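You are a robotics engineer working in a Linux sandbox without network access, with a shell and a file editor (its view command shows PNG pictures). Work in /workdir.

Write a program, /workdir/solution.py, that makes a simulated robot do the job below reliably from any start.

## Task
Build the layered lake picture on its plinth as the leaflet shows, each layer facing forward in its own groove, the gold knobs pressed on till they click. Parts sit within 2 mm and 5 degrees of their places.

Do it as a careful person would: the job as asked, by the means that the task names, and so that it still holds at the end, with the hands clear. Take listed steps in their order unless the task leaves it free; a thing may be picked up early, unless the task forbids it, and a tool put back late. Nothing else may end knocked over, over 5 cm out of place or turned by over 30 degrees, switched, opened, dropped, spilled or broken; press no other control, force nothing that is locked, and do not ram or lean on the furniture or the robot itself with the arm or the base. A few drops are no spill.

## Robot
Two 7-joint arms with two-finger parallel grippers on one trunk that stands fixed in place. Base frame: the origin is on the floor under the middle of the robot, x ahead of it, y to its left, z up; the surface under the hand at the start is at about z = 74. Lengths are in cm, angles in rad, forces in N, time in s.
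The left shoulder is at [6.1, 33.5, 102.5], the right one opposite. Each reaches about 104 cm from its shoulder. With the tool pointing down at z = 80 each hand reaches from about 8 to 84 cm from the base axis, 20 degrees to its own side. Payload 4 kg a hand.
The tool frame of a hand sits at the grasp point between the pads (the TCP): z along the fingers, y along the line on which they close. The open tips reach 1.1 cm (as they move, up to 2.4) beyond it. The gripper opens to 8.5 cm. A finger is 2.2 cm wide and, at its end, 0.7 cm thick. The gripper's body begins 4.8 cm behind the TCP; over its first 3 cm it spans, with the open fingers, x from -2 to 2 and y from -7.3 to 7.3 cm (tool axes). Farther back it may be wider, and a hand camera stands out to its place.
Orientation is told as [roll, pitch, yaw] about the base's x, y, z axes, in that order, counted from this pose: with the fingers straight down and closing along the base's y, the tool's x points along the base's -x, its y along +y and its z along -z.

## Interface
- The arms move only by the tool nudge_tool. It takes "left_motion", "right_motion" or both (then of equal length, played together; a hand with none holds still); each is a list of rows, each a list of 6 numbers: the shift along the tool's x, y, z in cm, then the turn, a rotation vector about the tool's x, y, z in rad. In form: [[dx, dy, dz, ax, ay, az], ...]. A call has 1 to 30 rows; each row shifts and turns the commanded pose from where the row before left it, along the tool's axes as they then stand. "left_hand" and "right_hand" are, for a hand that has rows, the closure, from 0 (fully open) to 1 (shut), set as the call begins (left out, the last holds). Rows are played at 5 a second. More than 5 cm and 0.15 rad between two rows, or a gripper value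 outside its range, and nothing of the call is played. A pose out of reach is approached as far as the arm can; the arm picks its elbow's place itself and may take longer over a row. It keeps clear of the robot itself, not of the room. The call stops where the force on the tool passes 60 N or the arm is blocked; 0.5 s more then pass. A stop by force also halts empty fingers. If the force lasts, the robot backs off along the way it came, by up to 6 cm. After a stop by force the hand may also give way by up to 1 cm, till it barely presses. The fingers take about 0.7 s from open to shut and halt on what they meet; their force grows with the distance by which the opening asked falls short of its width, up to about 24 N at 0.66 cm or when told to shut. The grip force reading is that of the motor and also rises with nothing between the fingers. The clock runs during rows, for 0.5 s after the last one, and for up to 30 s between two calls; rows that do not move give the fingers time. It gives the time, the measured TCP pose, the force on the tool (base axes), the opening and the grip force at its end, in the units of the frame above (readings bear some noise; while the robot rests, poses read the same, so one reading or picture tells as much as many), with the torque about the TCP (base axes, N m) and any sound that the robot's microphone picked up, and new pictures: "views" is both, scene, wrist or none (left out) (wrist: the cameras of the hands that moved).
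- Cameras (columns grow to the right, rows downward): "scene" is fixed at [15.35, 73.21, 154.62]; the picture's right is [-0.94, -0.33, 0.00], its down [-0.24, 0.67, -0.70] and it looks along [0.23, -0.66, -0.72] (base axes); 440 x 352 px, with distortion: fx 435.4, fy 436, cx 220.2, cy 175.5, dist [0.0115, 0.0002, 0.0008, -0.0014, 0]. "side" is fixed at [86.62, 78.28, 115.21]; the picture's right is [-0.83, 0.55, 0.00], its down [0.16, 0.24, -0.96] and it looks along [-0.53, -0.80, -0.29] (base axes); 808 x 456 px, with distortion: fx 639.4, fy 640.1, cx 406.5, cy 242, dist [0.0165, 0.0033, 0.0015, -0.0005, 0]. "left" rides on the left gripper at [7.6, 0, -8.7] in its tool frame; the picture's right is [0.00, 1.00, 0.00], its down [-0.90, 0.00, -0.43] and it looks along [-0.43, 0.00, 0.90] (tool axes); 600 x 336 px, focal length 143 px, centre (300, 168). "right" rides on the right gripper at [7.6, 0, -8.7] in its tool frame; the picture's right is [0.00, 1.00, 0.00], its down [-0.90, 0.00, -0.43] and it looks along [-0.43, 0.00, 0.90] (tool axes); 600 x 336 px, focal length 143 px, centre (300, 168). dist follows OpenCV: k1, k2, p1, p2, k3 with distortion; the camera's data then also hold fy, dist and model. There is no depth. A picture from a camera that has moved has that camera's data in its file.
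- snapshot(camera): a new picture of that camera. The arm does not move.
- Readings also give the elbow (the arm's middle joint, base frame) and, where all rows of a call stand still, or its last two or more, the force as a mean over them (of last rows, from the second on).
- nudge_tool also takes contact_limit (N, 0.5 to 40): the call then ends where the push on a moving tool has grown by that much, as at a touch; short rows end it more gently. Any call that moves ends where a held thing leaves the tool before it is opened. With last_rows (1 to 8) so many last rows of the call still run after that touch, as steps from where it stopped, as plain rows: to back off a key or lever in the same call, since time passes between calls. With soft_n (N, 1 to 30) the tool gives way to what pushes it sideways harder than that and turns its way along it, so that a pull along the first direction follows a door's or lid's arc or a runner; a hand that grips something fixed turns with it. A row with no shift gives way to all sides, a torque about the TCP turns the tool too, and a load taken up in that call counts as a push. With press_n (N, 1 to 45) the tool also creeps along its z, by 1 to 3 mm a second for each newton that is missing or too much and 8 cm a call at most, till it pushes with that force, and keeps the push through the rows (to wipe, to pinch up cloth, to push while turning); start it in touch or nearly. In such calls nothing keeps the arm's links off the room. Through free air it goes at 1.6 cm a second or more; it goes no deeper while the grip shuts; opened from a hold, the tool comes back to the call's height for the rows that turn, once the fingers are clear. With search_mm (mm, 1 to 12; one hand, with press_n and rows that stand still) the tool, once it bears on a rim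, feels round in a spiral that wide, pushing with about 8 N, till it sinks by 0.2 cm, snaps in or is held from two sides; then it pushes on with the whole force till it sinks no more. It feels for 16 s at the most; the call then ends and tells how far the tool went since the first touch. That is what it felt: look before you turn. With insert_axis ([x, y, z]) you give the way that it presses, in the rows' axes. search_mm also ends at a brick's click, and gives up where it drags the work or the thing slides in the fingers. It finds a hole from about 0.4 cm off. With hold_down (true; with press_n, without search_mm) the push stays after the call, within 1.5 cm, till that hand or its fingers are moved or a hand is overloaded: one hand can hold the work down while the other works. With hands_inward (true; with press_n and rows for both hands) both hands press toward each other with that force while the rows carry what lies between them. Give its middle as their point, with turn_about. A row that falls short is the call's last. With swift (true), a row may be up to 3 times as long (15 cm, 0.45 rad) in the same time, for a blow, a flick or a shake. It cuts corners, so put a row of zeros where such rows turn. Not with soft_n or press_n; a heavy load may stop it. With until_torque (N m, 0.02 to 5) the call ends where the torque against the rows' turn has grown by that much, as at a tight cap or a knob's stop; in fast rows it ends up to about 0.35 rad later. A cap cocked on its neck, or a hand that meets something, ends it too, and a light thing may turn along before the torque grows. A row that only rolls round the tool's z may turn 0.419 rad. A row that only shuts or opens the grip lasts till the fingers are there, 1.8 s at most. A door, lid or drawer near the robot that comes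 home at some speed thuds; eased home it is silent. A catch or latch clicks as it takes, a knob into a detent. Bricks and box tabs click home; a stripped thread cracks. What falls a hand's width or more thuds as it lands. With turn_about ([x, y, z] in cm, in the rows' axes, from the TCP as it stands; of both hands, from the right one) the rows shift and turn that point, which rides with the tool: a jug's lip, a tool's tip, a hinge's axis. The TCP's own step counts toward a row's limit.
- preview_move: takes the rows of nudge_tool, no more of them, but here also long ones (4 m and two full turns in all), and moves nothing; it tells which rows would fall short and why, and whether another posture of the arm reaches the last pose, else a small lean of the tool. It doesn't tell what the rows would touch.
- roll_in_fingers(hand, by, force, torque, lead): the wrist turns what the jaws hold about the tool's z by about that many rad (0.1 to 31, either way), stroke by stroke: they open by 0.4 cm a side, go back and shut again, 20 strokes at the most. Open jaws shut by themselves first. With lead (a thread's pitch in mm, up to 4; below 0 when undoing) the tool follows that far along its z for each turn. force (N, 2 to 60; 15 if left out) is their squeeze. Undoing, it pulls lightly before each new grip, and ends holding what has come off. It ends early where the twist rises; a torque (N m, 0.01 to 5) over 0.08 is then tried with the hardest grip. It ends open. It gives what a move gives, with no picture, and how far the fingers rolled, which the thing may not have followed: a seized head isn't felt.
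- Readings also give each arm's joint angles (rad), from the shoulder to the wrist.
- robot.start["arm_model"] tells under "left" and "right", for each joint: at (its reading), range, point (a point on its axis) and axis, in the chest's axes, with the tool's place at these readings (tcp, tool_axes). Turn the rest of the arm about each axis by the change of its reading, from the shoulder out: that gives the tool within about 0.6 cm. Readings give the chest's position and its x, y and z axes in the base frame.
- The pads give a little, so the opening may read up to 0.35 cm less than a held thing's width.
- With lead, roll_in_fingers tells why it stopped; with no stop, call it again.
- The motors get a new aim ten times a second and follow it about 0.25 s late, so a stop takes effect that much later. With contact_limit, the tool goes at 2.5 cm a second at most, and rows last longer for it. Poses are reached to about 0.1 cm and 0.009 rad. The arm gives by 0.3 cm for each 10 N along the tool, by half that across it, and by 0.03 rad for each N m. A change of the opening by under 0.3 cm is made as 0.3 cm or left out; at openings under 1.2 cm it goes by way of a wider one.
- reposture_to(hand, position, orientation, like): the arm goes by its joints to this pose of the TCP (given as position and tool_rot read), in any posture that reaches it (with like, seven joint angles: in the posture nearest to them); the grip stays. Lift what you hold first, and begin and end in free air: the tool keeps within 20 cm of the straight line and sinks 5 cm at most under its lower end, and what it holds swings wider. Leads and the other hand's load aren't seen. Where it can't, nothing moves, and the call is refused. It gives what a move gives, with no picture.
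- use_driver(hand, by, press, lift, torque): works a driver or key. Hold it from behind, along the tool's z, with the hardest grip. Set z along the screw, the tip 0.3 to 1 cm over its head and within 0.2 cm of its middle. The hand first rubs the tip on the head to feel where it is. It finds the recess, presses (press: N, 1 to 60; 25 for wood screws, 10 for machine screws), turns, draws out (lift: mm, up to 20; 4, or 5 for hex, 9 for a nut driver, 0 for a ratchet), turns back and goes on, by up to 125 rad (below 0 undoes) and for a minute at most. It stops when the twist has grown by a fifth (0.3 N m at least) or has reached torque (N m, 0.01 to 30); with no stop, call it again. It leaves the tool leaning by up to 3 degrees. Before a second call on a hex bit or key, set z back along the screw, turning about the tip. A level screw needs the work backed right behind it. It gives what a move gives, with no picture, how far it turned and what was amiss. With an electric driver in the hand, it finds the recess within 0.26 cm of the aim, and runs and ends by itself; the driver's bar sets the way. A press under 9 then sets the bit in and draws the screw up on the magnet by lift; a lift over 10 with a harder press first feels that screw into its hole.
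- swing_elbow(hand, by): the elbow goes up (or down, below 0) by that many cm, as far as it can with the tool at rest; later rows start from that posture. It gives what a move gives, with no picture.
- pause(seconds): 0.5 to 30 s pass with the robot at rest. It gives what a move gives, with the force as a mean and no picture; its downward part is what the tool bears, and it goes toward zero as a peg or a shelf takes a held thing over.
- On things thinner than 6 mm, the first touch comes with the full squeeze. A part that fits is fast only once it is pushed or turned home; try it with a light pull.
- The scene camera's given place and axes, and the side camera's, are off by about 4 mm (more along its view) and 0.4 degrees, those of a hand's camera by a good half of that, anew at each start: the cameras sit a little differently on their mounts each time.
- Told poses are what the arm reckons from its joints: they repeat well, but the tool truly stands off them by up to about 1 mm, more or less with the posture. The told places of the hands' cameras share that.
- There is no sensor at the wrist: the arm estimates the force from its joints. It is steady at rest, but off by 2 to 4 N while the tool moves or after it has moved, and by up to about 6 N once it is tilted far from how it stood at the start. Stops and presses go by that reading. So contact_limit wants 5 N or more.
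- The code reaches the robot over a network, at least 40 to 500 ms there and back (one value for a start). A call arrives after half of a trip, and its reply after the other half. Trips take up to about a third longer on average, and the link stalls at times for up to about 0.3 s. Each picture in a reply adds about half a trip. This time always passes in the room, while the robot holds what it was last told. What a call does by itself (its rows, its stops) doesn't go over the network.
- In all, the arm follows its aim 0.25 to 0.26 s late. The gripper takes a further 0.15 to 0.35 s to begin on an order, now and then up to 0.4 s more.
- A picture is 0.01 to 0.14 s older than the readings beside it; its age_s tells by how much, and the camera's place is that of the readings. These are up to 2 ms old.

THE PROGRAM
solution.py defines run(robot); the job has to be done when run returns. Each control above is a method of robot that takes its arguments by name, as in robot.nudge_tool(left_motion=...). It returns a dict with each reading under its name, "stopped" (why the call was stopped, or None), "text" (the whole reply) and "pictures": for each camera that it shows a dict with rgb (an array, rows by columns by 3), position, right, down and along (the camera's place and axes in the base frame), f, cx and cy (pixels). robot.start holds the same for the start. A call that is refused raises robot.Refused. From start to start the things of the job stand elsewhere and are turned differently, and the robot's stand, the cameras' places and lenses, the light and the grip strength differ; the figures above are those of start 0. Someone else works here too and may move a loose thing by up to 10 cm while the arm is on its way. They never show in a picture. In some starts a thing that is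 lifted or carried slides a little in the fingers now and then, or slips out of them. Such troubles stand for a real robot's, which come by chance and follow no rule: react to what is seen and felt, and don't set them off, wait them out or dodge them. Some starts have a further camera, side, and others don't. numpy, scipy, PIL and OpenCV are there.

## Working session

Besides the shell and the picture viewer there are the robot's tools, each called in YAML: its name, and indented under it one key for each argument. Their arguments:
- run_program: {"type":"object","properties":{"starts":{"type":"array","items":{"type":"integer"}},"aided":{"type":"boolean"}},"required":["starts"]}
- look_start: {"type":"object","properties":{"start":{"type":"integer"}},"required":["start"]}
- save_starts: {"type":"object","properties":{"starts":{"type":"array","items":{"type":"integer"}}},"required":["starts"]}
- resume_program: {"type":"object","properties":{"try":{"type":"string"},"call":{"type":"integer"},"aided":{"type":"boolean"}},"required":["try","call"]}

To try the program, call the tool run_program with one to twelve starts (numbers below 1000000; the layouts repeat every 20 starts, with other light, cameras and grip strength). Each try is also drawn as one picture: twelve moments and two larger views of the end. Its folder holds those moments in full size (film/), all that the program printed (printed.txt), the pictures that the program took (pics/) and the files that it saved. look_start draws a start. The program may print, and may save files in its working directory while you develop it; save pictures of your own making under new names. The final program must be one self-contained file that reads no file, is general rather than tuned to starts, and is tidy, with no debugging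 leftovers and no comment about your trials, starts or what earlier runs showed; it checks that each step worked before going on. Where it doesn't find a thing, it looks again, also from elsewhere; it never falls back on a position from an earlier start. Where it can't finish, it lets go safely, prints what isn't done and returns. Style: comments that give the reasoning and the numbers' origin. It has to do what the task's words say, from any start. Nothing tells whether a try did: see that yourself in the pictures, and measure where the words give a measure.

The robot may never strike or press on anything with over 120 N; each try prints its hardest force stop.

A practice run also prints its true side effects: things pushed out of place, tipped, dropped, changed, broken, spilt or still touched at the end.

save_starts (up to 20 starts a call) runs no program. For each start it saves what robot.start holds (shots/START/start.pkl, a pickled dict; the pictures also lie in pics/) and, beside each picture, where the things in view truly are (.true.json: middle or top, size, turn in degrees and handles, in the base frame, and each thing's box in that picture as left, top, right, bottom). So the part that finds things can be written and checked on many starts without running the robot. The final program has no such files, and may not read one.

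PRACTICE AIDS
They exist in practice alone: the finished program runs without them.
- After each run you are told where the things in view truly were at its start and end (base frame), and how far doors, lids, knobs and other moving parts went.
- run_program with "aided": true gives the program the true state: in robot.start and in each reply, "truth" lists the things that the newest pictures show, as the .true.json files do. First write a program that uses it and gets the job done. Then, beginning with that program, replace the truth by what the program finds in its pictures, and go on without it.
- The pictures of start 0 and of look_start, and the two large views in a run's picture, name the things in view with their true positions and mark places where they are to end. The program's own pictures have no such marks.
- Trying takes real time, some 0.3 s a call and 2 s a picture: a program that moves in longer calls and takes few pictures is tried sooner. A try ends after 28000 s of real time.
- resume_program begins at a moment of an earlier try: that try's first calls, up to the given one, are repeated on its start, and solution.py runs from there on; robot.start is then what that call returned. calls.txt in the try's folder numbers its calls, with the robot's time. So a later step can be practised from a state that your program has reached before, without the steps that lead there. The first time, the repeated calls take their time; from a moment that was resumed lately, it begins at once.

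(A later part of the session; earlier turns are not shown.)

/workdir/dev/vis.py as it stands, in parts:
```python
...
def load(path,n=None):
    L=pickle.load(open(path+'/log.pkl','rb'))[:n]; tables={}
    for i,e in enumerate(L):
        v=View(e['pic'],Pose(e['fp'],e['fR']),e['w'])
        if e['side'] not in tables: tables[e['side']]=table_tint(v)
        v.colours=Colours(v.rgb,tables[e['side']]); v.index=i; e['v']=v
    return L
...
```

run_program:
  starts: [480,481,482,483,484,485,486,487,488,489,490,491]

```text
start 480: the program ran to its end; ended at 571 s after 346 calls; force stops 0; side effects: none; picture: runs/040_start480/film.png
truly, at the start (base frame, cm): picture plinth middle [31.8, 3.7, 75.2], turned 86.0 degrees; grooved frame side middle [46.5, -16.3, 81.5], turned -90.0 degrees; grooved frame side middle [46.5, -23.3, 81.5], turned -90.0 degrees; window mount middle [30.7, 27.7, 79.6], turned -92.0 degrees; reeds layer middle [38.2, 27.5, 79.6], turned -92.0 degrees; boat layer middle [45.8, 27.3, 79.6], turned -92.0 degrees; lake layer middle [26.9, 27.8, 79.6], turned -92.0 degrees; pines layer middle [49.6, 27.2, 79.6], turned -92.0 degrees; mountain layer middle [34.5, 27.6, 79.6], turned -92.0 degrees; sky layer middle [42.0, 27.4, 79.6], turned -92.0 degrees; open top plate middle [39.0, -31.3, 75.9], turned 0.0 degrees; pegged paper rose middle [27.6, -26.4, 76.1], turned -43.0 degrees; pegged paper rose middle [32.4, -9.2, 75.3], turned 166.0 degrees; gold knob middle [38.6, -25.0, 75.8], turned -116.0 degrees; gold knob middle [32.4, -25.3, 75.8], turned 178.0 degrees; picture layer board middle [38.2, 27.5, 75.0], turned -92.0 degrees
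truly, at the end (base frame, cm): picture plinth middle [31.7, 3.7, 75.2], turned 86.0 degrees; grooved frame side middle [30.7, 10.5, 81.5], turned -94.0 degrees; grooved frame side middle [29.8, -2.9, 81.5], turned 87.0 degrees; window mount middle [32.6, 3.7, 81.2], turned 86.0 degrees; reeds layer middle [31.8, 3.8, 81.2], turned 86.0 degrees; boat layer middle [31.0, 3.8, 81.2], turned 86.0 degrees; lake layer middle [30.3, 3.9, 81.2], turned 86.0 degrees; pines layer middle [29.5, 3.9, 81.2], turned 86.0 degrees; mountain layer middle [28.7, 4.0, 81.2], turned 86.0 degrees; sky layer middle [27.9, 4.0, 81.2], turned 86.0 degrees; open top plate middle [30.2, 3.8, 86.5], turned 86.0 degrees; pegged paper rose middle [35.0, -0.5, 76.4], turned 24.0 degrees; pegged paper rose middle [35.5, 7.5, 76.4], turned -109.0 degrees; gold knob middle [29.8, -3.1, 87.9], turned -84.0 degrees; gold knob middle [30.7, 10.8, 87.9], turned -134.0 degrees; cardboard base middle [39.7, -44.3, 74.5], turned 96.0 degrees
The lake picture is built.

start 481: the program ran to its end; ended at 708 s after 356 calls; force stops 0; side effects: none; picture: runs/040_start481/film.png
truly, at the start (base frame, cm): picture plinth middle [55.5, 1.6, 75.2], turned 80.0 degrees; grooved frame side middle [61.5, -16.2, 81.5], turned -90.0 degrees; grooved frame side middle [61.5, -23.2, 81.5], turned -90.0 degrees; window mount middle [45.2, 28.4, 79.6], turned -92.0 degrees; reeds layer middle [52.8, 28.1, 79.6], turned -92.0 degrees; boat layer middle [60.4, 27.9, 79.6], turned -92.0 degrees; lake layer middle [41.4, 28.5, 79.6], turned -92.0 degrees; pines layer middle [64.2, 27.8, 79.6], turned -92.0 degrees; mountain layer middle [49.0, 28.2, 79.6], turned -92.0 degrees; sky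 layer middle [56.6, 28.0, 79.6], turned -92.0 degrees; open top plate middle [54.0, -31.3, 75.9], turned 0.0 degrees; pegged paper rose middle [46.0, -15.5, 76.1], turned -56.0 degrees; pegged paper rose middle [40.1, -28.7, 76.1], turned -170.0 degrees; gold knob middle [52.9, -11.4, 75.8], turned -52.0 degrees; gold knob middle [40.9, -20.1, 75.8], turned 16.0 degrees; picture layer board middle [52.8, 28.1, 75.0], turned -92.0 degrees
truly, at the end (base frame, cm): picture plinth middle [55.5, 2.3, 75.2], turned 73.0 degrees; grooved frame side middle [56.1, 9.1, 81.5], turned -107.0 degrees; grooved frame side middle [52.2, -3.7, 81.5], turned 73.0 degrees; window mount middle [56.4, 2.0, 81.2], turned 73.0 degrees; reeds layer middle [55.6, 2.2, 81.2], turned 73.0 degrees; boat layer middle [54.9, 2.5, 81.2], turned 73.0 degrees; lake layer middle [54.1, 2.7, 81.2], turned 73.0 degrees; pines layer middle [53.4, 2.9, 81.2], turned 73.0 degrees; mountain layer middle [52.6, 3.2, 81.2], turned 73.0 degrees; sky layer middle [51.8, 3.4, 81.2], turned 73.0 degrees; open top plate middle [54.2, 2.7, 86.5], turned 73.0 degrees; pegged paper rose middle [57.7, -2.6, 76.4], turned -71.0 degrees; pegged paper rose middle [60.1, 5.1, 76.4], turned 124.0 degrees; gold knob middle [52.1, -4.0, 87.9], turned -35.0 degrees; gold knob middle [56.2, 9.3, 87.9], turned 34.0 degrees; cardboard base middle [55.2, -43.9, 74.5], turned 92.0 degrees
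Setback: the green rose is easier for the other hand.
The lake picture is built.

start 482: the program ran to its end; ended at 762 s after 435 calls; force stops 0; side effects: none; picture: runs/040_start482/film.png
truly, at the start (base frame, cm): picture plinth middle [39.2, 2.7, 75.2], turned 53.0 degrees; grooved frame side middle [51.5, -16.2, 81.5], turned -90.0 degrees; grooved frame side middle [51.5, -23.2, 81.5], turned -90.0 degrees; window mount middle [34.7, 27.9, 79.6], turned -88.0 degrees; reeds layer middle [42.3, 28.2, 79.6], turned -88.0 degrees; boat layer middle [49.9, 28.6, 79.6], turned -88.0 degrees; lake layer middle [30.9, 27.8, 79.6], turned -88.0 degrees; pines layer middle [53.7, 28.7, 79.6], turned -88.0 degrees; mountain layer middle [38.5, 28.1, 79.6], turned -88.0 degrees; sky layer middle [46.1, 28.4, 79.6], turned -88.0 degrees; open top plate middle [44.0, -31.3, 75.9], turned 0.0 degrees; pegged paper rose middle [32.3, -30.6, 76.1], turned 161.0 degrees; pegged paper rose middle [40.3, -16.7, 76.4], turned 44.0 degrees; gold knob middle [27.5, -25.5, 74.9], turned -102.0 degrees; gold knob middle [36.2, -9.6, 74.9], turned 178.0 degrees; picture layer board middle [42.3, 28.2, 75.0], turned -88.0 degrees
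truly, at the end (base frame, cm): picture plinth middle [38.9, 1.9, 75.2], turned 56.0 degrees; grooved frame side middle [41.5, 8.2, 81.5], turned -124.0 degrees; grooved frame side middle [34.0, -2.9, 81.5], turned 56.0 degrees; window mount middle [39.8, 1.3, 81.2], turned 56.0 degrees; reeds layer middle [39.1, 1.8, 81.2], turned 56.0 degrees; boat layer middle [38.5, 2.2, 81.2], turned 56.0 degrees; lake layer middle [37.8, 2.7, 81.2], turned 56.0 degrees; pines layer middle [37.1, 3.1, 81.2], turned 56.0 degrees; mountain layer middle [36.4, 3.6, 81.2], turned 56.0 degrees; sky layer middle [35.8, 4.0, 81.2], turned 56.0 degrees; open top plate middle [37.8, 2.6, 86.5], turned 56.0 degrees; pegged paper rose middle [39.6, -3.5, 76.4], turned -139.0 degrees; pegged paper rose middle [44.2, 3.1, 76.4], turned 75.0 degrees; gold knob middle [41.7, 8.4, 87.9], turned -48.0 degrees; gold knob middle [33.9, -3.1, 87.9], turned -91.0 degrees; cardboard base middle [47.4, -43.3, 74.5], turned 88.0 degrees
The lake picture is built.

start 483: the program ran to its end; ended at 660 s after 344 calls; force stops 0; side effects: none; picture: runs/040_start483/film.png
truly, at the start (base frame, cm): picture plinth middle [38.5, 2.4, 75.2], turned 67.0 degrees; grooved frame side middle [51.5, -16.2, 81.5], turned -90.0 degrees; grooved frame side middle [51.5, -23.2, 81.5], turned -90.0 degrees; window mount middle [36.4, 28.5, 79.6], turned -90.0 degrees; reeds layer middle [44.0, 28.5, 79.6], turned -90.0 degrees; boat layer middle [51.6, 28.5, 79.6], turned -90.0 degrees; lake layer middle [32.6, 28.5, 79.6], turned -90.0 degrees; pines layer middle [55.4, 28.5, 79.6], turned -90.0 degrees; mountain layer middle [40.2, 28.5, 79.6], turned -90.0 degrees; sky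 layer middle [47.8, 28.5, 79.6], turned -90.0 degrees; open top plate middle [44.0, -31.3, 75.9], turned 0.0 degrees; pegged paper rose middle [46.6, -11.4, 76.1], turned 76.0 degrees; pegged paper rose middle [41.2, -11.3, 76.1], turned -106.0 degrees; gold knob middle [30.7, -28.7, 75.8], turned -105.0 degrees; gold knob middle [41.4, -18.4, 75.8], turned 70.0 degrees; picture layer board middle [44.0, 28.5, 75.0], turned -90.0 degrees
truly, at the end (base frame, cm): picture plinth middle [38.3, 2.2, 75.2], turned 67.0 degrees; grooved frame side middle [39.7, 9.0, 81.5], turned -113.0 degrees; grooved frame side middle [34.4, -3.4, 81.5], turned 67.0 degrees; window mount middle [39.3, 1.9, 81.2], turned 67.0 degrees; reeds layer middle [38.6, 2.2, 81.2], turned 67.0 degrees; boat layer middle [37.8, 2.5, 81.2], turned 67.0 degrees; lake layer middle [37.1, 2.8, 81.2], turned 67.0 degrees; pines layer middle [36.4, 3.1, 81.2], turned 67.0 degrees; mountain layer middle [35.6, 3.5, 81.2], turned 67.0 degrees; sky layer middle [34.9, 3.8, 81.2], turned 67.0 degrees; open top plate middle [37.0, 2.8, 86.5], turned 67.0 degrees; pegged paper rose middle [40.0, -2.9, 76.4], turned 87.0 degrees; pegged paper rose middle [43.2, 4.4, 76.4], turned -69.0 degrees; gold knob middle [39.8, 9.2, 87.9], turned -56.0 degrees; gold knob middle [34.3, -3.6, 87.9], turned 101.0 degrees; cardboard base middle [46.1, -43.8, 74.5], turned 94.0 degrees
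The lake picture is built.

start 484: the program ran to its end; ended at 783 s after 470 calls; force stops 0; side effects: none; picture: runs/040_start484/film.png
truly, at the start (base frame, cm): picture plinth middle [42.7, -3.2, 75.2], turned 119.0 degrees; grooved frame side middle [46.5, -22.0, 81.5], turned -91.0 degrees; grooved frame side middle [46.4, -29.0, 81.5], turned -91.0 degrees; window mount middle [31.4, 23.5, 79.6], turned -90.0 degrees; reeds layer middle [39.0, 23.5, 79.6], turned -90.0 degrees; boat layer middle [46.6, 23.5, 79.6], turned -90.0 degrees; lake layer middle [27.6, 23.5, 79.6], turned -90.0 degrees; pines layer middle [50.4, 23.5, 79.6], turned -90.0 degrees; mountain layer middle [35.2, 23.5, 79.6], turned -90.0 degrees; sky layer middle [42.8, 23.5, 79.6], turned -90.0 degrees; open top plate middle [38.8, -36.9, 75.9], turned -1.0 degrees; pegged paper rose middle [30.1, -19.9, 76.4], turned -35.0 degrees; pegged paper rose middle [40.1, -23.4, 76.1], turned 178.0 degrees; gold knob middle [26.5, -30.8, 75.8], turned 90.0 degrees; gold knob middle [29.0, -10.8, 75.0], turned 160.0 degrees; lake picture leaflet middle [67.5, -10.8, 87.3], turned -82.0 degrees
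truly, at the end (base frame, cm): picture plinth middle [42.5, -3.2, 75.2], turned 118.0 degrees; grooved frame side middle [38.1, 2.0, 81.5], turned -62.0 degrees; grooved frame side middle [44.5, -9.8, 81.5], turned 118.0 degrees; window mount middle [43.4, -2.8, 81.2], turned 119.0 degrees; reeds layer middle [42.7, -3.2, 81.2], turned 119.0 degrees; boat layer middle [42.0, -3.6, 81.2], turned 119.0 degrees; lake layer middle [41.3, -4.0, 81.2], turned 119.0 degrees; pines layer middle [40.6, -4.3, 81.2], turned 119.0 degrees; mountain layer middle [39.9, -4.7, 81.2], turned 119.0 degrees; sky layer middle [39.1, -5.1, 81.2], turned 119.0 degrees; open top plate middle [41.2, -3.9, 86.5], turned 118.0 degrees; pegged paper rose middle [47.6, -5.1, 76.4], turned 155.0 degrees; pegged paper rose middle [43.8, 2.0, 76.4], turned -135.0 degrees; gold knob middle [38.0, 2.2, 87.9], turned 120.0 degrees; gold knob middle [44.6, -10.0, 87.9], turned 150.0 degrees; cardboard base middle [38.4, -49.3, 74.5], turned 91.0 degrees
Setback: the part slipped out of the right hand.
The lake picture is built.

start 485: the program ran to its end; ended at 799 s after 441 calls; force stops 0; side effects: none; picture: runs/040_start485/film.png
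truly, at the start (base frame, cm): picture plinth middle [31.9, 0.8, 75.2], turned 104.0 degrees; grooved frame side middle [46.5, -16.3, 81.5], turned -90.0 degrees; grooved frame side middle [46.5, -23.3, 81.5], turned -90.0 degrees; window mount middle [30.7, 28.1, 79.6], turned -93.0 degrees; reeds layer middle [38.3, 27.7, 79.6], turned -93.0 degrees; boat layer middle [45.9, 27.3, 79.6], turned -93.0 degrees; lake layer middle [26.9, 28.4, 79.6], turned -93.0 degrees; pines layer middle [49.7, 27.1, 79.6], turned -93.0 degrees; mountain layer middle [34.5, 27.9, 79.6], turned -93.0 degrees; sky layer middle [42.1, 27.5, 79.6], turned -93.0 degrees; open top plate middle [39.0, -31.3, 75.9], turned 0.0 degrees; pegged paper rose middle [27.3, -31.0, 76.1], turned 117.0 degrees; pegged paper rose middle [31.4, -19.3, 76.1], turned -130.0 degrees; gold knob middle [40.3, -20.5, 75.8], turned -81.0 degrees; gold knob middle [49.0, -6.2, 75.0], turned 83.0 degrees; picture frame board middle [39.0, -23.5, 75.2], turned -90.0 degrees
truly, at the end (base frame, cm): picture plinth middle [32.0, 0.8, 75.2], turned 104.0 degrees; grooved frame side middle [29.0, 7.0, 81.5], turned -76.0 degrees; grooved frame side middle [32.2, -6.0, 81.5], turned 104.0 degrees; window mount middle [32.9, 1.0, 81.2], turned 104.0 degrees; reeds layer middle [32.2, 0.9, 81.2], turned 104.0 degrees; boat layer middle [31.4, 0.7, 81.2], turned 104.0 degrees; lake layer middle [30.6, 0.5, 81.2], turned 104.0 degrees; pines layer middle [29.8, 0.3, 81.2], turned 104.0 degrees; mountain layer middle [29.1, 0.1, 81.2], turned 104.0 degrees; sky layer middle [28.3, -0.1, 81.2], turned 104.0 degrees; open top plate middle [30.7, 0.5, 86.5], turned 103.0 degrees; pegged paper rose middle [36.4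, -2.2, 76.4], turned 120.0 degrees; pegged paper rose middle [34.5, 5.6, 76.4], turned -85.0 degrees; gold knob middle [32.2, -6.3, 87.9], turned -49.0 degrees; gold knob middle [29.0, 7.2, 87.9], turned 113.0 degrees; cardboard base middle [41.4, -43.9, 74.5], turned 90.0 degrees
Setback: out of the right hand's reach.
The lake picture is built.

start 486: the program ran to its end; ended at 904 s after 461 calls; force stops 0; side effects: none; picture: runs/040_start486/film.png
truly, at the start (base frame, cm): picture plinth middle [55.6, 3.3, 75.2], turned 14.0 degrees; grooved frame side middle [60.3, -16.5, 81.5], turned -91.0 degrees; grooved frame side middle [60.1, -23.5, 81.5], turned -91.0 degrees; window mount middle [44.2, 26.6, 79.6], turned -93.0 degrees; reeds layer middle [51.8, 26.3, 79.6], turned -93.0 degrees; boat layer middle [59.4, 25.9, 79.6], turned -93.0 degrees; lake layer middle [40.4, 26.8, 79.6], turned -93.0 degrees; pines layer middle [63.2, 25.7, 79.6], turned -93.0 degrees; mountain layer middle [48.0, 26.4, 79.6], turned -93.0 degrees; sky layer middle [55.6, 26.1, 79.6], turned -93.0 degrees; open top plate middle [52.4, -31.4, 75.9], turned -1.0 degrees; pegged paper rose middle [49.5, -9.8, 74.8], turned 55.0 degrees; pegged paper rose middle [39.2, -25.7, 76.1], turned 37.0 degrees; gold knob middle [56.9, -9.7, 74.9], turned 174.0 degrees; gold knob middle [44.3, -9.8, 74.9], turned -2.0 degrees; picture layer board middle [51.8, 26.3, 75.0], turned -93.0 degrees
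truly, at the end (base frame, cm): picture plinth middle [55.4, 3.3, 75.2], turned 14.0 degrees; grooved frame side middle [61.6, 6.3, 81.5], turned -167.0 degrees; grooved frame side middle [48.6, 3.1, 81.5], turned 13.0 degrees; window mount middle [55.6, 2.4, 81.2], turned 14.0 degrees; reeds layer middle [55.4, 3.2, 81.2], turned 14.0 degrees; boat layer middle [55.2, 4.0, 81.2], turned 14.0 degrees; lake layer middle [55.1, 4.7, 81.2], turned 14.0 degrees; pines layer middle [54.9, 5.5, 81.2], turned 14.0 degrees; mountain layer middle [54.7, 6.3, 81.2], turned 14.0 degrees; sky layer middle [54.5, 7.1, 81.2], turned 14.0 degrees; open top plate middle [55.1, 4.8, 86.5], turned 13.0 degrees; pegged paper rose middle [52.4, -1.2, 76.4], turned 58.0 degrees; pegged paper rose middle [60.1, 0.7, 76.4], turned -1.0 degrees; gold knob middle [48.3, 3.1, 87.9], turned -114.0 degrees; gold knob middle [61.8, 6.3, 87.9], turned 16.0 degrees; cardboard base middle [52.7, -44.3, 74.5], turned 88.0 degrees
The lake picture is built.

start 487: the program ran to its end; ended at 625 s after 385 calls; force stops 0; side effects: none; picture: runs/040_start487/film.png
truly, at the start (base frame, cm): picture plinth middle [42.9, -12.7, 75.2], turned 57.0 degrees; grooved frame side middle [51.9, -31.2, 81.5], turned -89.0 degrees; grooved frame side middle [52.0, -38.2, 81.5], turned -89.0 degrees; window mount middle [36.4, 13.5, 79.6], turned -90.0 degrees; reeds layer middle [44.0, 13.5, 79.6], turned -90.0 degrees; boat layer middle [51.6, 13.5, 79.6], turned -90.0 degrees; lake layer middle [32.6, 13.5, 79.6], turned -90.0 degrees; pines layer middle [55.4, 13.5, 79.6], turned -90.0 degrees; mountain layer middle [40.2, 13.5, 79.6], turned -90.0 degrees; sky layer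 middle [47.8, 13.5, 79.6], turned -90.0 degrees; open top plate middle [44.7, -46.4, 75.9], turned 1.0 degrees; pegged paper rose middle [35.3, -36.0, 76.1], turned -10.0 degrees; pegged paper rose middle [59.0, -21.7, 75.3], turned 18.0 degrees; gold knob middle [32.7, -44.8, 75.8], turned 143.0 degrees; gold knob middle [45.6, -26.6, 75.8], turned 178.0 degrees; lake picture leaflet middle [75.5, -13.5, 87.3], turned -91.0 degrees
truly, at the end (base frame, cm): picture plinth middle [42.9, -12.7, 75.2], turned 57.0 degrees; grooved frame side middle [45.5, -6.3, 81.5], turned -123.0 degrees; grooved frame side middle [38.1, -17.5, 81.5], turned 57.0 degrees; window mount middle [43.8, -13.2, 81.2], turned 57.0 degrees; reeds layer middle [43.2, -12.8, 81.2], turned 57.0 degrees; boat layer middle [42.5, -12.3, 81.2], turned 57.0 degrees; lake layer middle [41.8, -11.9, 81.2], turned 57.0 degrees; pines layer middle [41.2, -11.5, 81.2], turned 57.0 degrees; mountain layer middle [40.5, -11.0, 81.2], turned 57.0 degrees; sky layer middle [39.8, -10.6, 81.2], turned 57.0 degrees; open top plate middle [41.8, -11.9, 86.5], turned 56.0 degrees; pegged paper rose middle [43.7, -18.0, 76.4], turned 72.0 degrees; pegged paper rose middle [48.1, -11.3, 76.4], turned 56.0 degrees; gold knob middle [45.6, -6.1, 87.9], turned -162.0 degrees; gold knob middle [38.0, -17.7, 87.9], turned -162.0 degrees; cardboard base middle [43.5, -59.4, 74.5], turned 93.0 degrees
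The lake picture is built.

start 488: the program ran to its end; ended at 656 s after 354 calls; force stops 0; side effects: none; picture: runs/040_start488/film.png
truly, at the start (base frame, cm): picture plinth middle [52.0, -2.4, 75.2], turned -83.0 degrees; grooved frame side middle [56.5, -21.2, 81.5], turned -90.0 degrees; grooved frame side middle [56.5, -28.2, 81.5], turned -90.0 degrees; window mount middle [39.2, 23.5, 79.6], turned -88.0 degrees; reeds layer middle [46.8, 23.8, 79.6], turned -88.0 degrees; boat layer middle [54.4, 24.0, 79.6], turned -88.0 degrees; lake layer middle [35.4, 23.4, 79.6], turned -88.0 degrees; pines layer middle [58.2, 24.1, 79.6], turned -88.0 degrees; mountain layer middle [43.0, 23.7, 79.6], turned -88.0 degrees; sky layer middle [50.6, 23.9, 79.6], turned -88.0 degrees; open top plate middle [49.0, -36.3, 75.9], turned 0.0 degrees; pegged paper rose middle [47.8, -25.7, 76.1], turned 95.0 degrees; pegged paper rose middle [34.1, -21.6, 75.3], turned -17.0 degrees; gold knob middle [38.0, -10.4, 75.0], turned 126.0 degrees; gold knob middle [36.0, -35.5, 75.8], turned 106.0 degrees; picture layer board middle [46.8, 23.8, 75.0], turned -88.0 degrees
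truly, at the end (base frame, cm): picture plinth middle [51.7, -2.7, 75.2], turned -90.0 degrees; grooved frame side middle [53.1, 4.0, 81.5], turned -90.0 degrees; grooved frame side middle [53.1, -9.4, 81.5], turned 90.0 degrees; window mount middle [50.7, -2.8, 81.2], turned -90.0 degrees; reeds layer middle [51.5, -2.7, 81.2], turned -90.0 degrees; boat layer middle [52.3, -2.7, 81.2], turned -90.0 degrees; lake layer middle [53.1, -2.7, 81.2], turned -90.0 degrees; pines layer middle [53.9, -2.7, 81.2], turned -90.0 degrees; mountain layer middle [54.7, -2.7, 81.2], turned -90.0 degrees; sky layer middle [55.5, -2.7, 81.2], turned -90.0 degrees; open top plate middle [53.1, -2.8, 86.5], turned 90.0 degrees; pegged paper rose middle [48.1, 1.3, 76.4], turned 135.0 degrees; pegged paper rose middle [48.1, -6.8, 76.4], turned 171.0 degrees; gold knob middle [53.1, 4.2, 87.9], turned 125.0 degrees; gold knob middle [53.1, -9.7, 87.9], turned 124.0 degrees; cardboard base middle [46.2, -48.2, 74.5], turned 88.0 degrees
The lake picture is built.

start 489: the program ran to its end; ended at 676 s after 337 calls; force stops 0; side effects: none; picture: runs/040_start489/film.png
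truly, at the start (base frame, cm): picture plinth middle [36.1, -9.3, 75.2], turned 95.0 degrees; grooved frame side middle [51.5, -26.2, 81.5], turned -90.0 degrees; grooved frame side middle [51.5, -33.2, 81.5], turned -90.0 degrees; window mount middle [37.3, 17.3, 79.6], turned -97.0 degrees; reeds layer middle [44.8, 16.3, 79.6], turned -97.0 degrees; boat layer middle [52.4, 15.4, 79.6], turned -97.0 degrees; lake layer middle [33.5, 17.7, 79.6], turned -97.0 degrees; pines layer middle [56.2, 14.9, 79.6], turned -97.0 degrees; mountain layer middle [41.1, 16.8, 79.6], turned -97.0 degrees; sky layer middle [48.6, 15.9, 79.6], turned -97.0 degrees; open top plate middle [44.0, -41.3, 75.9], turned 0.0 degrees; pegged paper rose middle [29.7, -36.4, 75.3], turned 46.0 degrees; pegged paper rose middle [31.0, -24.0, 76.1], turned -117.0 degrees; gold knob middle [37.5, -21.5, 75.8], turned 27.0 degrees; gold knob middle [44.5, -30.4, 75.8], turned 97.0 degrees; picture frame board middle [44.0, -33.5, 75.2], turned -90.0 degrees
truly, at the end (base frame, cm): picture plinth middle [36.0, -9.3, 75.2], turned 94.0 degrees; grooved frame side middle [34.1, -2.7, 81.5], turned -86.0 degrees; grooved frame side middle [35.2, -16.1, 81.5], turned 95.0 degrees; window mount middle [37.0, -9.2, 81.2], turned 94.0 degrees; reeds layer middle [36.2, -9.3, 81.2], turned 94.0 degrees; boat layer middle [35.5, -9.3, 81.2], turned 94.0 degrees; lake layer middle [34.7, -9.4, 81.2], turned 95.0 degrees; pines layer middle [33.9, -9.4, 81.2], turned 94.0 degrees; mountain layer middle [33.0, -9.5, 81.2], turned 94.0 degrees; sky layer middle [32.2, -9.6, 81.2], turned 95.0 degrees; open top plate middle [34.6, -9.4, 86.5], turned 94.0 degrees; pegged paper rose middle [39.9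, -13.0, 76.4], turned 113.0 degrees; pegged paper rose middle [39.3, -5.0, 76.4], turned -71.0 degrees; gold knob middle [35.2, -16.4, 87.9], turned 84.0 degrees; gold knob middle [34.1, -2.5, 87.9], turned 139.0 degrees; cardboard base middle [41.2, -53.6, 74.5], turned 90.0 degrees
The lake picture is built.

start 490: the program ran to its end; ended at 683 s after 388 calls; force stops 0; side effects: none; picture: runs/040_start490/film.png
truly, at the start (base frame, cm): picture plinth middle [35.7, -5.6, 75.2], turned 179.0 degrees; grooved frame side middle [46.5, -21.3, 81.5], turned -90.0 degrees; grooved frame side middle [46.5, -28.3, 81.5], turned -90.0 degrees; window mount middle [30.4, 19.9, 79.6], turned -92.0 degrees; reeds layer middle [38.0, 19.6, 79.6], turned -92.0 degrees; boat layer middle [45.6, 19.3, 79.6], turned -92.0 degrees; lake layer middle [26.6, 20.1, 79.6], turned -92.0 degrees; pines layer middle [49.4, 19.1, 79.6], turned -92.0 degrees; mountain layer middle [34.2, 19.8, 79.6], turned -92.0 degrees; sky layer middle [41.8, 19.4, 79.6], turned -92.0 degrees; open top plate middle [39.0, -36.3, 75.9], turned 0.0 degrees; pegged paper rose middle [36.7, -18.5, 75.6], turned -39.0 degrees; pegged paper rose middle [29.5, -22.9, 76.1], turned -134.0 degrees; gold knob middle [26.9, -31.1, 75.8], turned -34.0 degrees; gold knob middle [40.5, -16.1, 75.8], turned 152.0 degrees; picture layer board middle [38.0, 19.6, 75.0], turned -92.0 degrees
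truly, at the end (base frame, cm): picture plinth middle [35.7, -6.0, 75.2], turned 179.0 degrees; grooved frame side middle [29.0, -7.3, 81.5], turned -1.0 degrees; grooved frame side middle [42.4, -7.4, 81.5], turned 179.0 degrees; window mount middle [35.7, -4.9, 81.2], turned 179.0 degrees; reeds layer middle [35.7, -5.7, 81.2], turned 179.0 degrees; boat layer middle [35.7, -6.5, 81.2], turned 179.0 degrees; lake layer middle [35.7, -7.3, 81.2], turned 179.0 degrees; pines layer middle [35.7, -8.2, 81.2], turned 179.0 degrees; mountain layer middle [35.7, -8.9, 81.2], turned 179.0 degrees; sky layer middle [35.7, -9.7, 81.2], turned 179.0 degrees; open top plate middle [35.7, -7.3, 86.5], turned -1.0 degrees; pegged paper rose middle [39.8, -2.4, 76.4], turned 164.0 degrees; pegged paper rose middle [31.8, -2.3, 76.4], turned 24.0 degrees; gold knob middle [28.8, -7.2, 87.9], turned 1.0 degrees; gold knob middle [42.6, -7.4, 87.9], turned -174.0 degrees; cardboard base middle [36.2, -49.2, 74.5], turned 92.0 degrees
The lake picture is built.

start 491: the program ran to its end; ended at 576 s after 347 calls; force stops 0; side effects: none; picture: runs/040_start491/film.png
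truly, at the start (base frame, cm): picture plinth middle [37.0, -11.4, 75.2], turned 6.0 degrees; grooved frame side middle [46.7, -32.0, 81.5], turned -92.0 degrees; grooved frame side middle [46.5, -39.0, 81.5], turned -92.0 degrees; window mount middle [30.3, 12.7, 79.6], turned -99.0 degrees; reeds layer middle [37.9, 11.6, 79.6], turned -99.0 degrees; boat layer middle [45.4, 10.4, 79.6], turned -99.0 degrees; lake layer middle [26.6, 13.3, 79.6], turned -99.0 degrees; pines layer middle [49.1, 9.8, 79.6], turned -99.0 degrees; mountain layer middle [34.1, 12.1, 79.6], turned -99.0 degrees; sky layer middle [41.6, 11.0, 79.6], turned -99.0 degrees; open top plate middle [38.7, -46.8, 75.9], turned -2.0 degrees; pegged paper rose middle [33.3, -39.9, 76.1], turned 63.0 degrees; pegged paper rose middle [26.9, -43.5, 76.1], turned -1.0 degrees; gold knob middle [39.9, -24.2, 75.0], turned -47.0 degrees; gold knob middle [26.1, -32.2, 75.8], turned 148.0 degrees; picture layer board middle [37.9, 11.6, 75.0], turned -99.0 degrees
truly, at the end (base frame, cm): picture plinth middle [37.0, -11.3, 75.2], turned 6.0 degrees; grooved frame side middle [43.6, -9.2, 81.5], turned -174.0 degrees; grooved frame side middle [30.2, -10.6, 81.5], turned 6.0 degrees; window mount middle [37.1, -12.2, 81.2], turned 6.0 degrees; reeds layer middle [37.0, -11.5, 81.2], turned 6.0 degrees; boat layer middle [37.0, -10.7, 81.2], turned 6.0 degrees; lake layer middle [36.9, -9.9, 81.2], turned 6.0 degrees; pines layer middle [36.8, -9.1, 81.2], turned 6.0 degrees; mountain layer middle [36.7, -8.3, 81.2], turned 6.0 degrees; sky layer middle [36.6, -7.5, 81.2], turned 6.0 degrees; open top plate middle [36.9, -9.9, 86.5], turned 6.0 degrees; pegged paper rose middle [33.4, -15.3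, 76.4], turned 81.0 degrees; pegged paper rose middle [41.4, -14.5, 76.4], turned 21.0 degrees; gold knob middle [30.0, -10.6, 87.9], turned -23.0 degrees; gold knob middle [43.8, -9.2, 87.9], turned 173.0 degrees; cardboard base middle [39.0, -58.9, 74.5], turned 90.0 degrees
The lake picture is built.
```

```bash
cd /workdir; cmp solution.py dev/final.py && cmp solution.py runs/040_start480/solution.py && echo same; ls runs/040_start480 runs/040_start480/film | tr '\n' ' '; echo; cat runs/040_start484/printed.txt; grep -rl "truly" runs/040_start480 | head; tail -3 runs/040_start480/calls.txt | cut -c1-200; cat dev/res.py | head -40
```

```text
same
runs/040_start480: calls.txt film film.png pics printed.txt solution.py  runs/040_start480/film: 00_0s.png 01_30s.png 02_59s.png 03_83s.png 04_116s.png 05_148s.png 06_197s.png 07_251s.png 08_313s.png 09_388s.png 10_484s.png 11_571s.png 
Setback: the part slipped out of the right hand.
The lake picture is built.
runs/040_start480/solution.py
344 565.7 s nudge_tool
345 566.5 s nudge_tool
346 571.5 s nudge_tool

def restore(robot, run):
    """dev: the builder's state after the top plate of an earlier try"""
    L = pickle.load(open('/workdir/runs/%s/log.pkl' % run, 'rb'))
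    b = Builder(robot); T = {}
    for e in L:
        h = getattr(b, e['side']); h.fix = Pose(e['fp'], e['fR'])
        if h.table is None: h.table = table_tint(View(e['pic'], Pose(), e['w']))
        for t in e['truth'] or []: T[t['name']] = t
    P = lambda n, z: flat(*T[n]['centre'][:2], z, np.radians(T[n]['yaw']))
    b.plinth, b.board, b.rack_board = P('picture plinth', 76.4), P('picture frame board', 74.8) * flat(0,0,0,np.pi/2), P('picture layer board', 74.8) * flat(0,0,0,np.pi/2)
    b.leaflet_x = b.board.p[0] + 16; b.calibrated = {b.left, b.right}; b.parked = {b.left}
    for s in (-1, 1): b.built.append((flat(s * SLOT[0], SLOT[1], 0, np.pi * (s > 0)), *SIDE_BOX))
    for k in range(7): b.built.append((Pose([0, SLOT[1] + GROOVE_PITCH * (3 - k), 0]), *LAYER_BOX))
    seat = Pose([0, SLOT[1], PANEL[2] + PLATE[2]]); b.built.append((seat, *PLATE_BOX)); b.marks = [(seat, fitted_plate_edges)]
    b.right.closure = 1 - b.right.width / 8.5
    b.track_plinth(b.right.look())
    return b
```

View /workdir/runs/040_start484/film.png

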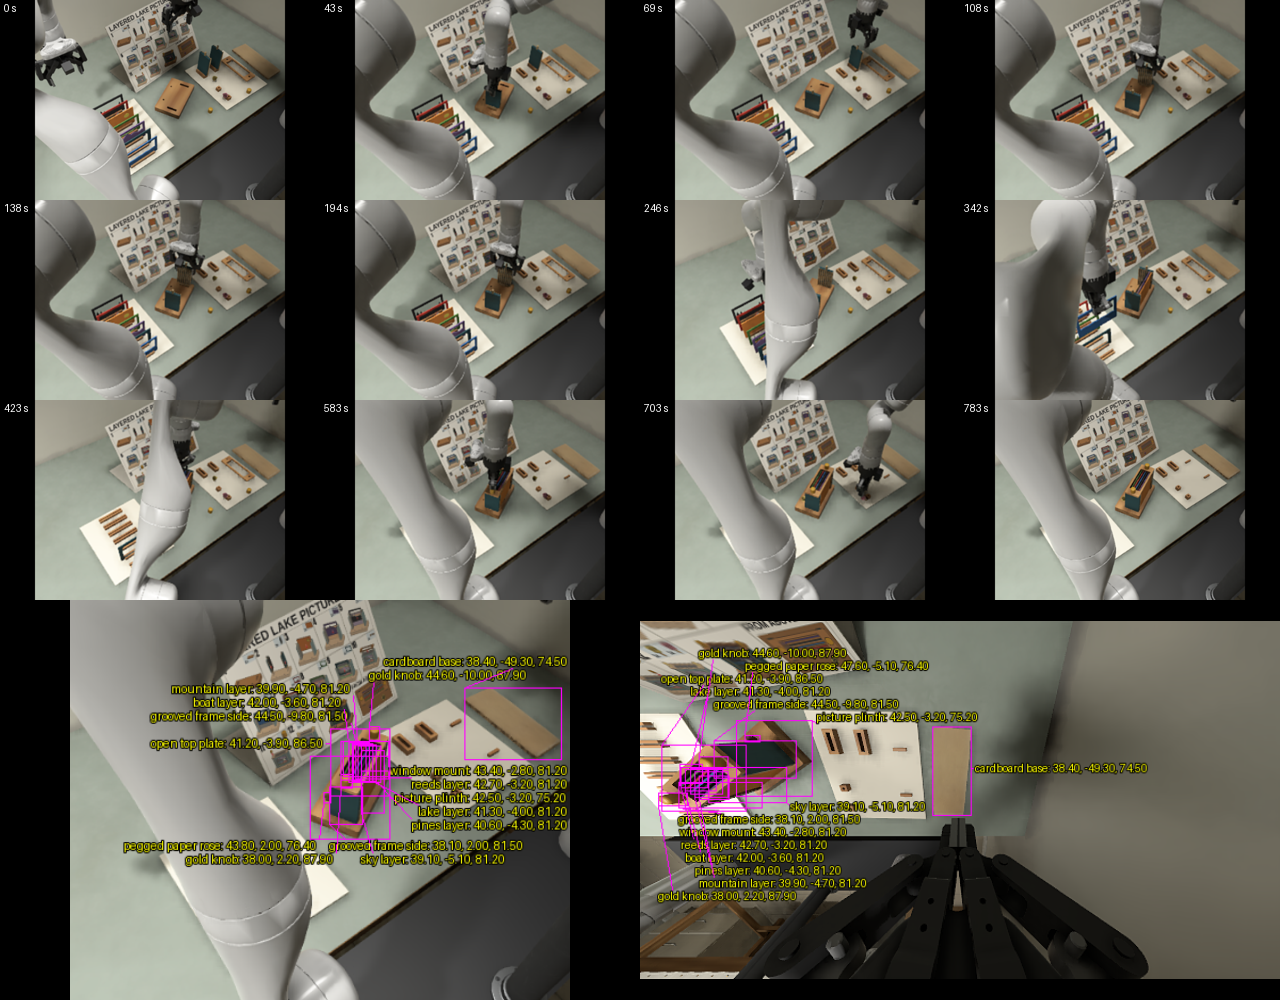

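```bash
cd /workdir; cat > dev/meas.py <<'E'
import numpy as np,sys
# per start: plinth(x y yaw) | 2 sides (x y yaw) | 7 layers front to back (x y yaw) | plate (x y yaw) | 2 roses (x y) | 2 knobs (x y)
names=['side']*2+['mount','reeds','boat','lake','pines','mountain','sky','plate']+['rose']*2+['knob']*2
for line in open(sys.argv[1]):
    s,rest=line.split(':'); g=[np.array(p.split(),float) for p in rest.split(';')]
    c,a=g[0][:2],np.radians(g[0][2]); R=np.array([[np.cos(a),np.sin(a)],[-np.sin(a),np.cos(a)]])
    worst=[];ang=0
    for k,(n,p) in enumerate(zip(names,g[1:])):
        q=R@(p[:2]-c); sg=np.sign(q[0])
        goal={'side':(sg*6.69,1.4),'plate':(0,1.4),'rose':(sg*4,-3.5),'knob':(sg*6.95,1.4)}.get(n) or (0,1.4+0.8*(k-5))
        worst.append((round(float(np.linalg.norm(q-goal))*10,1),n))
        if len(p)>2:
            d=p[2]-g[0][2]-(180 if n=='side' and sg>0 else 0); m=180 if n=='plate' else 360
            ang=max(ang,abs((d+m/2)%m-m/2))
    print(s,len(worst),'parts; worst mm',sorted(worst)[::-1][:3],'worst deg',ang)
E
cat > dev/end040.txt <<'E'
480:31.7 3.7 86;30.7 10.5 -94;29.8 -2.9 87;32.6 3.7 86;31.8 3.8 86;31.0 3.8 86;30.3 3.9 86;29.5 3.9 86;28.7 4.0 86;27.9 4.0 86;30.2 3.8 86;35.0 -0.5;35.5 7.5;29.8 -3.1;30.7 10.8
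481:55.5 2.3 73;56.1 9.1 -107;52.2 -3.7 73;56.4 2.0 73;55.6 2.2 73;54.9 2.5 73;54.1 2.7 73;53.4 2.9 73;52.6 3.2 73;51.8 3.4 73;54.2 2.7 73;57.7 -2.6;60.1 5.1;52.1 -4.0;56.2 9.3
482:38.9 1.9 56;41.5 8.2 -124;34.0 -2.9 56;39.8 1.3 56;39.1 1.8 56;38.5 2.2 56;37.8 2.7 56;37.1 3.1 56;36.4 3.6 56;35.8 4.0 56;37.8 2.6 56;39.6 -3.5;44.2 3.1;41.7 8.4;33.9 -3.1
483:38.3 2.2 67;39.7 9.0 -113;34.4 -3.4 67;39.3 1.9 67;38.6 2.2 67;37.8 2.5 67;37.1 2.8 67;36.4 3.1 67;35.6 3.5 67;34.9 3.8 67;37.0 2.8 67;40.0 -2.9;43.2 4.4;39.8 9.2;34.3 -3.6
484:42.5 -3.2 118;38.1 2.0 -62;44.5 -9.8 118;43.4 -2.8 119;42.7 -3.2 119;42.0 -3.6 119;41.3 -4.0 119;40.6 -4.3 119;39.9 -4.7 119;39.1 -5.1 119;41.2 -3.9 118;47.6 -5.1;43.8 2.0;38.0 2.2;44.6 -10.0
485:32.0 0.8 104;29.0 7.0 -76;32.2 -6.0 104;32.9 1.0 104;32.2 0.9 104;31.4 0.7 104;30.6 0.5 104;29.8 0.3 104;29.1 0.1 104;28.3 -0.1 104;30.7 0.5 103;36.4 -2.2;34.5 5.6;32.2 -6.3;29.0 7.2
486:55.4 3.3 14;61.6 6.3 -167;48.6 3.1 13;55.6 2.4 14;55.4 3.2 14;55.2 4.0 14;55.1 4.7 14;54.9 5.5 14;54.7 6.3 14;54.5 7.1 14;55.1 4.8 13;52.4 -1.2;60.1 0.7;48.3 3.1;61.8 6.3
487:42.9 -12.7 57;45.5 -6.3 -123;38.1 -17.5 57;43.8 -13.2 57;43.2 -12.8 57;42.5 -12.3 57;41.8 -11.9 57;41.2 -11.5 57;40.5 -11.0 57;39.8 -10.6 57;41.8 -11.9 56;43.7 -18.0;48.1 -11.3;45.6 -6.1;38.0 -17.7
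488:51.7 -2.7 -90;53.1 4.0 -90;53.1 -9.4 90;50.7 -2.8 -90;51.5 -2.7 -90;52.3 -2.7 -90;53.1 -2.7 -90;53.9 -2.7 -90;54.7 -2.7 -90;55.5 -2.7 -90;53.1 -2.8 90;48.1 1.3;48.1 -6.8;53.1 4.2;53.1 -9.7
489:36.0 -9.3 94;34.1 -2.7 -86;35.2 -16.1 95;37.0 -9.2 94;36.2 -9.3 94;35.5 -9.3 94;34.7 -9.4 95;33.9 -9.4 94;33.0 -9.5 94;32.2 -9.6 95;34.6 -9.4 94;39.9 -13.0;39.3 -5.0;35.2 -16.4;34.1 -2.5
490:35.7 -6.0 179;29.0 -7.3 -1;42.4 -7.4 179;35.7 -4.9 179;35.7 -5.7 179;35.7 -6.5 179;35.7 -7.3 179;35.7 -8.2 179;35.7 -8.9 179;35.7 -9.7 179;35.7 -7.3 -1;39.8 -2.4;31.8 -2.3;28.8 -7.2;42.6 -7.4
491:37.0 -11.3 6;43.6 -9.2 -174;30.2 -10.6 6;37.1 -12.2 6;37.0 -11.5 6;37.0 -10.7 6;36.9 -9.9 6;36.8 -9.1 6;36.7 -8.3 6;36.6 -7.5 6;36.9 -9.9 6;33.4 -15.3;41.4 -14.5;30.0 -10.6;43.8 -9.2
E
python3 dev/meas.py dev/end040.txt
python3 - <<'E'
import cv2,glob,json,numpy as np
tiles=[]
ends={int(l.split(':')[0]):[float(v) for v in l.split(':')[1].split(';')[0].split()] for l in open('/workdir/dev/end040.txt')}
for s,(x,y,a) in ends.items():
    fs=sorted(f for f in glob.glob(f'/workdir/runs/040_start{s}/pics/*.png') if '000_' not in f)
    print(s,len(fs),fs[-1].split('/')[-1] if fs else None, sorted(glob.glob(f'/workdir/runs/040_start{s}/film/*'))[-1].split('/')[-1], cv2.imread(sorted(glob.glob(f'/workdir/runs/040_start{s}/film/*'))[-1]).shape)
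E
```

```text
480 14 parts; worst mm [(1.5, 'reeds'), (1.2, 'mount'), (1.2, 'boat')] worst deg 1.0
481 14 parts; worst mm [(1.0, 'reeds'), (0.8, 'rose'), (0.7, 'sky')] worst deg 0
482 14 parts; worst mm [(2.3, 'rose'), (1.3, 'rose'), (1.0, 'plate')] worst deg 0
483 14 parts; worst mm [(1.6, 'rose'), (1.5, 'sky'), (1.4, 'reeds')] worst deg 0
484 14 parts; worst mm [(1.5, 'lake'), (1.3, 'rose'), (1.2, 'sky')] worst deg 1.0
485 14 parts; worst mm [(1.2, 'knob'), (1.0, 'rose'), (0.8, 'mount')] worst deg 1.0
486 14 parts; worst mm [(1.7, 'rose'), (1.5, 'plate'), (1.4, 'rose')] worst deg 1.0
487 14 parts; worst mm [(1.5, 'pines'), (1.3, 'side'), (1.3, 'reeds')] worst deg 1.0
488 14 parts; worst mm [(1.4, 'rose'), (1.0, 'rose'), (1.0, 'plate')] worst deg 0
489 14 parts; worst mm [(1.4, 'rose'), (1.3, 'side'), (1.3, 'knob')] worst deg 1.0
490 14 parts; worst mm [(1.7, 'rose'), (1.4, 'rose'), (1.2, 'sky')] worst deg 0
491 14 parts; worst mm [(1.5, 'rose'), (1.0, 'rose'), (0.9, 'side')] worst deg 0
480 79 377_right.png 11_571s.png (400, 640, 3)
481 84 392_right.png 11_708s.png (400, 640, 3)
482 105 471_right.png 11_762s.png (400, 640, 3)
483 80 379_right.png 11_660s.png (400, 640, 3)
484 93 508_right.png 11_783s.png (400, 640, 3)
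485 94 478_left.png 11_799s.png (400, 640, 3)
486 115 497_right.png 11_904s.png (400, 640, 3)
487 85 420_right.png 11_625s.png (400, 640, 3)
488 81 388_right.png 11_656s.png (400, 640, 3)
489 78 370_right.png 11_676s.png (400, 640, 3)
490 92 423_right.png 11_683s.png (400, 640, 3)
491 80 377_right.png 11_576s.png (400, 640, 3)
```

```bash
cd /workdir; python3 - <<'E'
import numpy as np,pickle,glob,json
# 1) rose offsets in these 12 tries against the rose's own turn
yaws={480:(24,-109),481:(-71,124),482:(-139,75),483:(87,-69),484:(155,-135),485:(120,-85),486:(58,-1),487:(72,56),488:(135,171),489:(113,-71),490:(164,24),491:(81,21)}
rows=[]
for line in open('dev/end040.txt'):
    s,rest=line.split(':'); g=[np.array(p.split(),float) for p in rest.split(';')]
    # plinth pose from plinth + the 12 other built parts (averages the rounding out)
    c,a=g[0][:2],np.radians(g[0][2]); R=np.array([[np.cos(a),np.sin(a)],[-np.sin(a),np.cos(a)]])
    P=[g[0][:2]];Q=[(0,0)]
    for k,p in enumerate(g[1:]):
        sg=np.sign((R@(p[:2]-c))[0])
        if k in(10,11): continue
        P.append(p[:2]); Q.append((sg*6.69,1.4) if k<2 else (0,1.4+0.8*(k-5)) if k<9 else (0,1.4) if k==9 else (sg*6.95,1.4))
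    P=np.array(P)@[1,1j];Q=np.array(Q)@[1,1j]; r=((P-P.mean())*np.conj(Q-Q.mean())).sum(); r/=abs(r); t=P.mean()-r*Q.mean()
    for p,y in zip(g[11:13],yaws[int(s)]):
        q=(p@[1,1j]-t)/r; d=q-(np.sign(q.real)*4-3.5j); rows.append((int(s),d,d*r/np.exp(1j*np.radians(y))))
print('482:',[np.round(abs(d)*10,1) for s,d,_ in rows if s==482],'max',np.round(max(abs(d) for _,d,_ in rows)*10,1))
print('mean in plinth frame mm',np.round(np.mean([d for _,d,_ in rows])*10,2),'mean in rose frame mm',np.round(np.mean([d for *_,d in rows])*10,2),'rms',np.round(10*np.sqrt(np.mean([abs(d)**2 for _,d,_ in rows])),2))
L=pickle.load(open('runs/038_start470/log.pkl','rb')); print([t for t in L[-1]['truth'] if 'rose' in t['name']][:1])
E
python3 - <<'E'
import cv2,glob,json,numpy as np,sys
sys.path.insert(0,'/workdir')
tiles=[]
for l in open('/workdir/dev/end040.txt'):
    s=l.split(':')[0]
    im=cv2.imread(sorted(glob.glob(f'/workdir/runs/040_start{s}/film/*'))[-1])
    im=cv2.resize(im[60:320,170:500],None,fx=1.2,fy=1.2,interpolation=cv2.INTER_CUBIC); cv2.putText(im,s,(4,18),0,0.6,(0,255,255),2); tiles.append(im)
cv2.imwrite('/workdir/v/a.png',np.vstack([np.hstack(tiles[k:k+4]) for k in (0,4,8)]))
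E
```

```text
482: [np.float64(1.0), np.float64(1.8)] max 2.4
mean in plinth frame mm (-0.18-1j) mean in rose frame mm (-0.15-0.26j) rms 1.23
[{'name': 'pegged paper rose', 'centre': [39.7, 0.9, 79.8], 'size': [2.4, 2.4, 2.6], 'yaw': 163.0, 'tilt': 2, 'foot_top_z': [78.5, 81.2]}]
```

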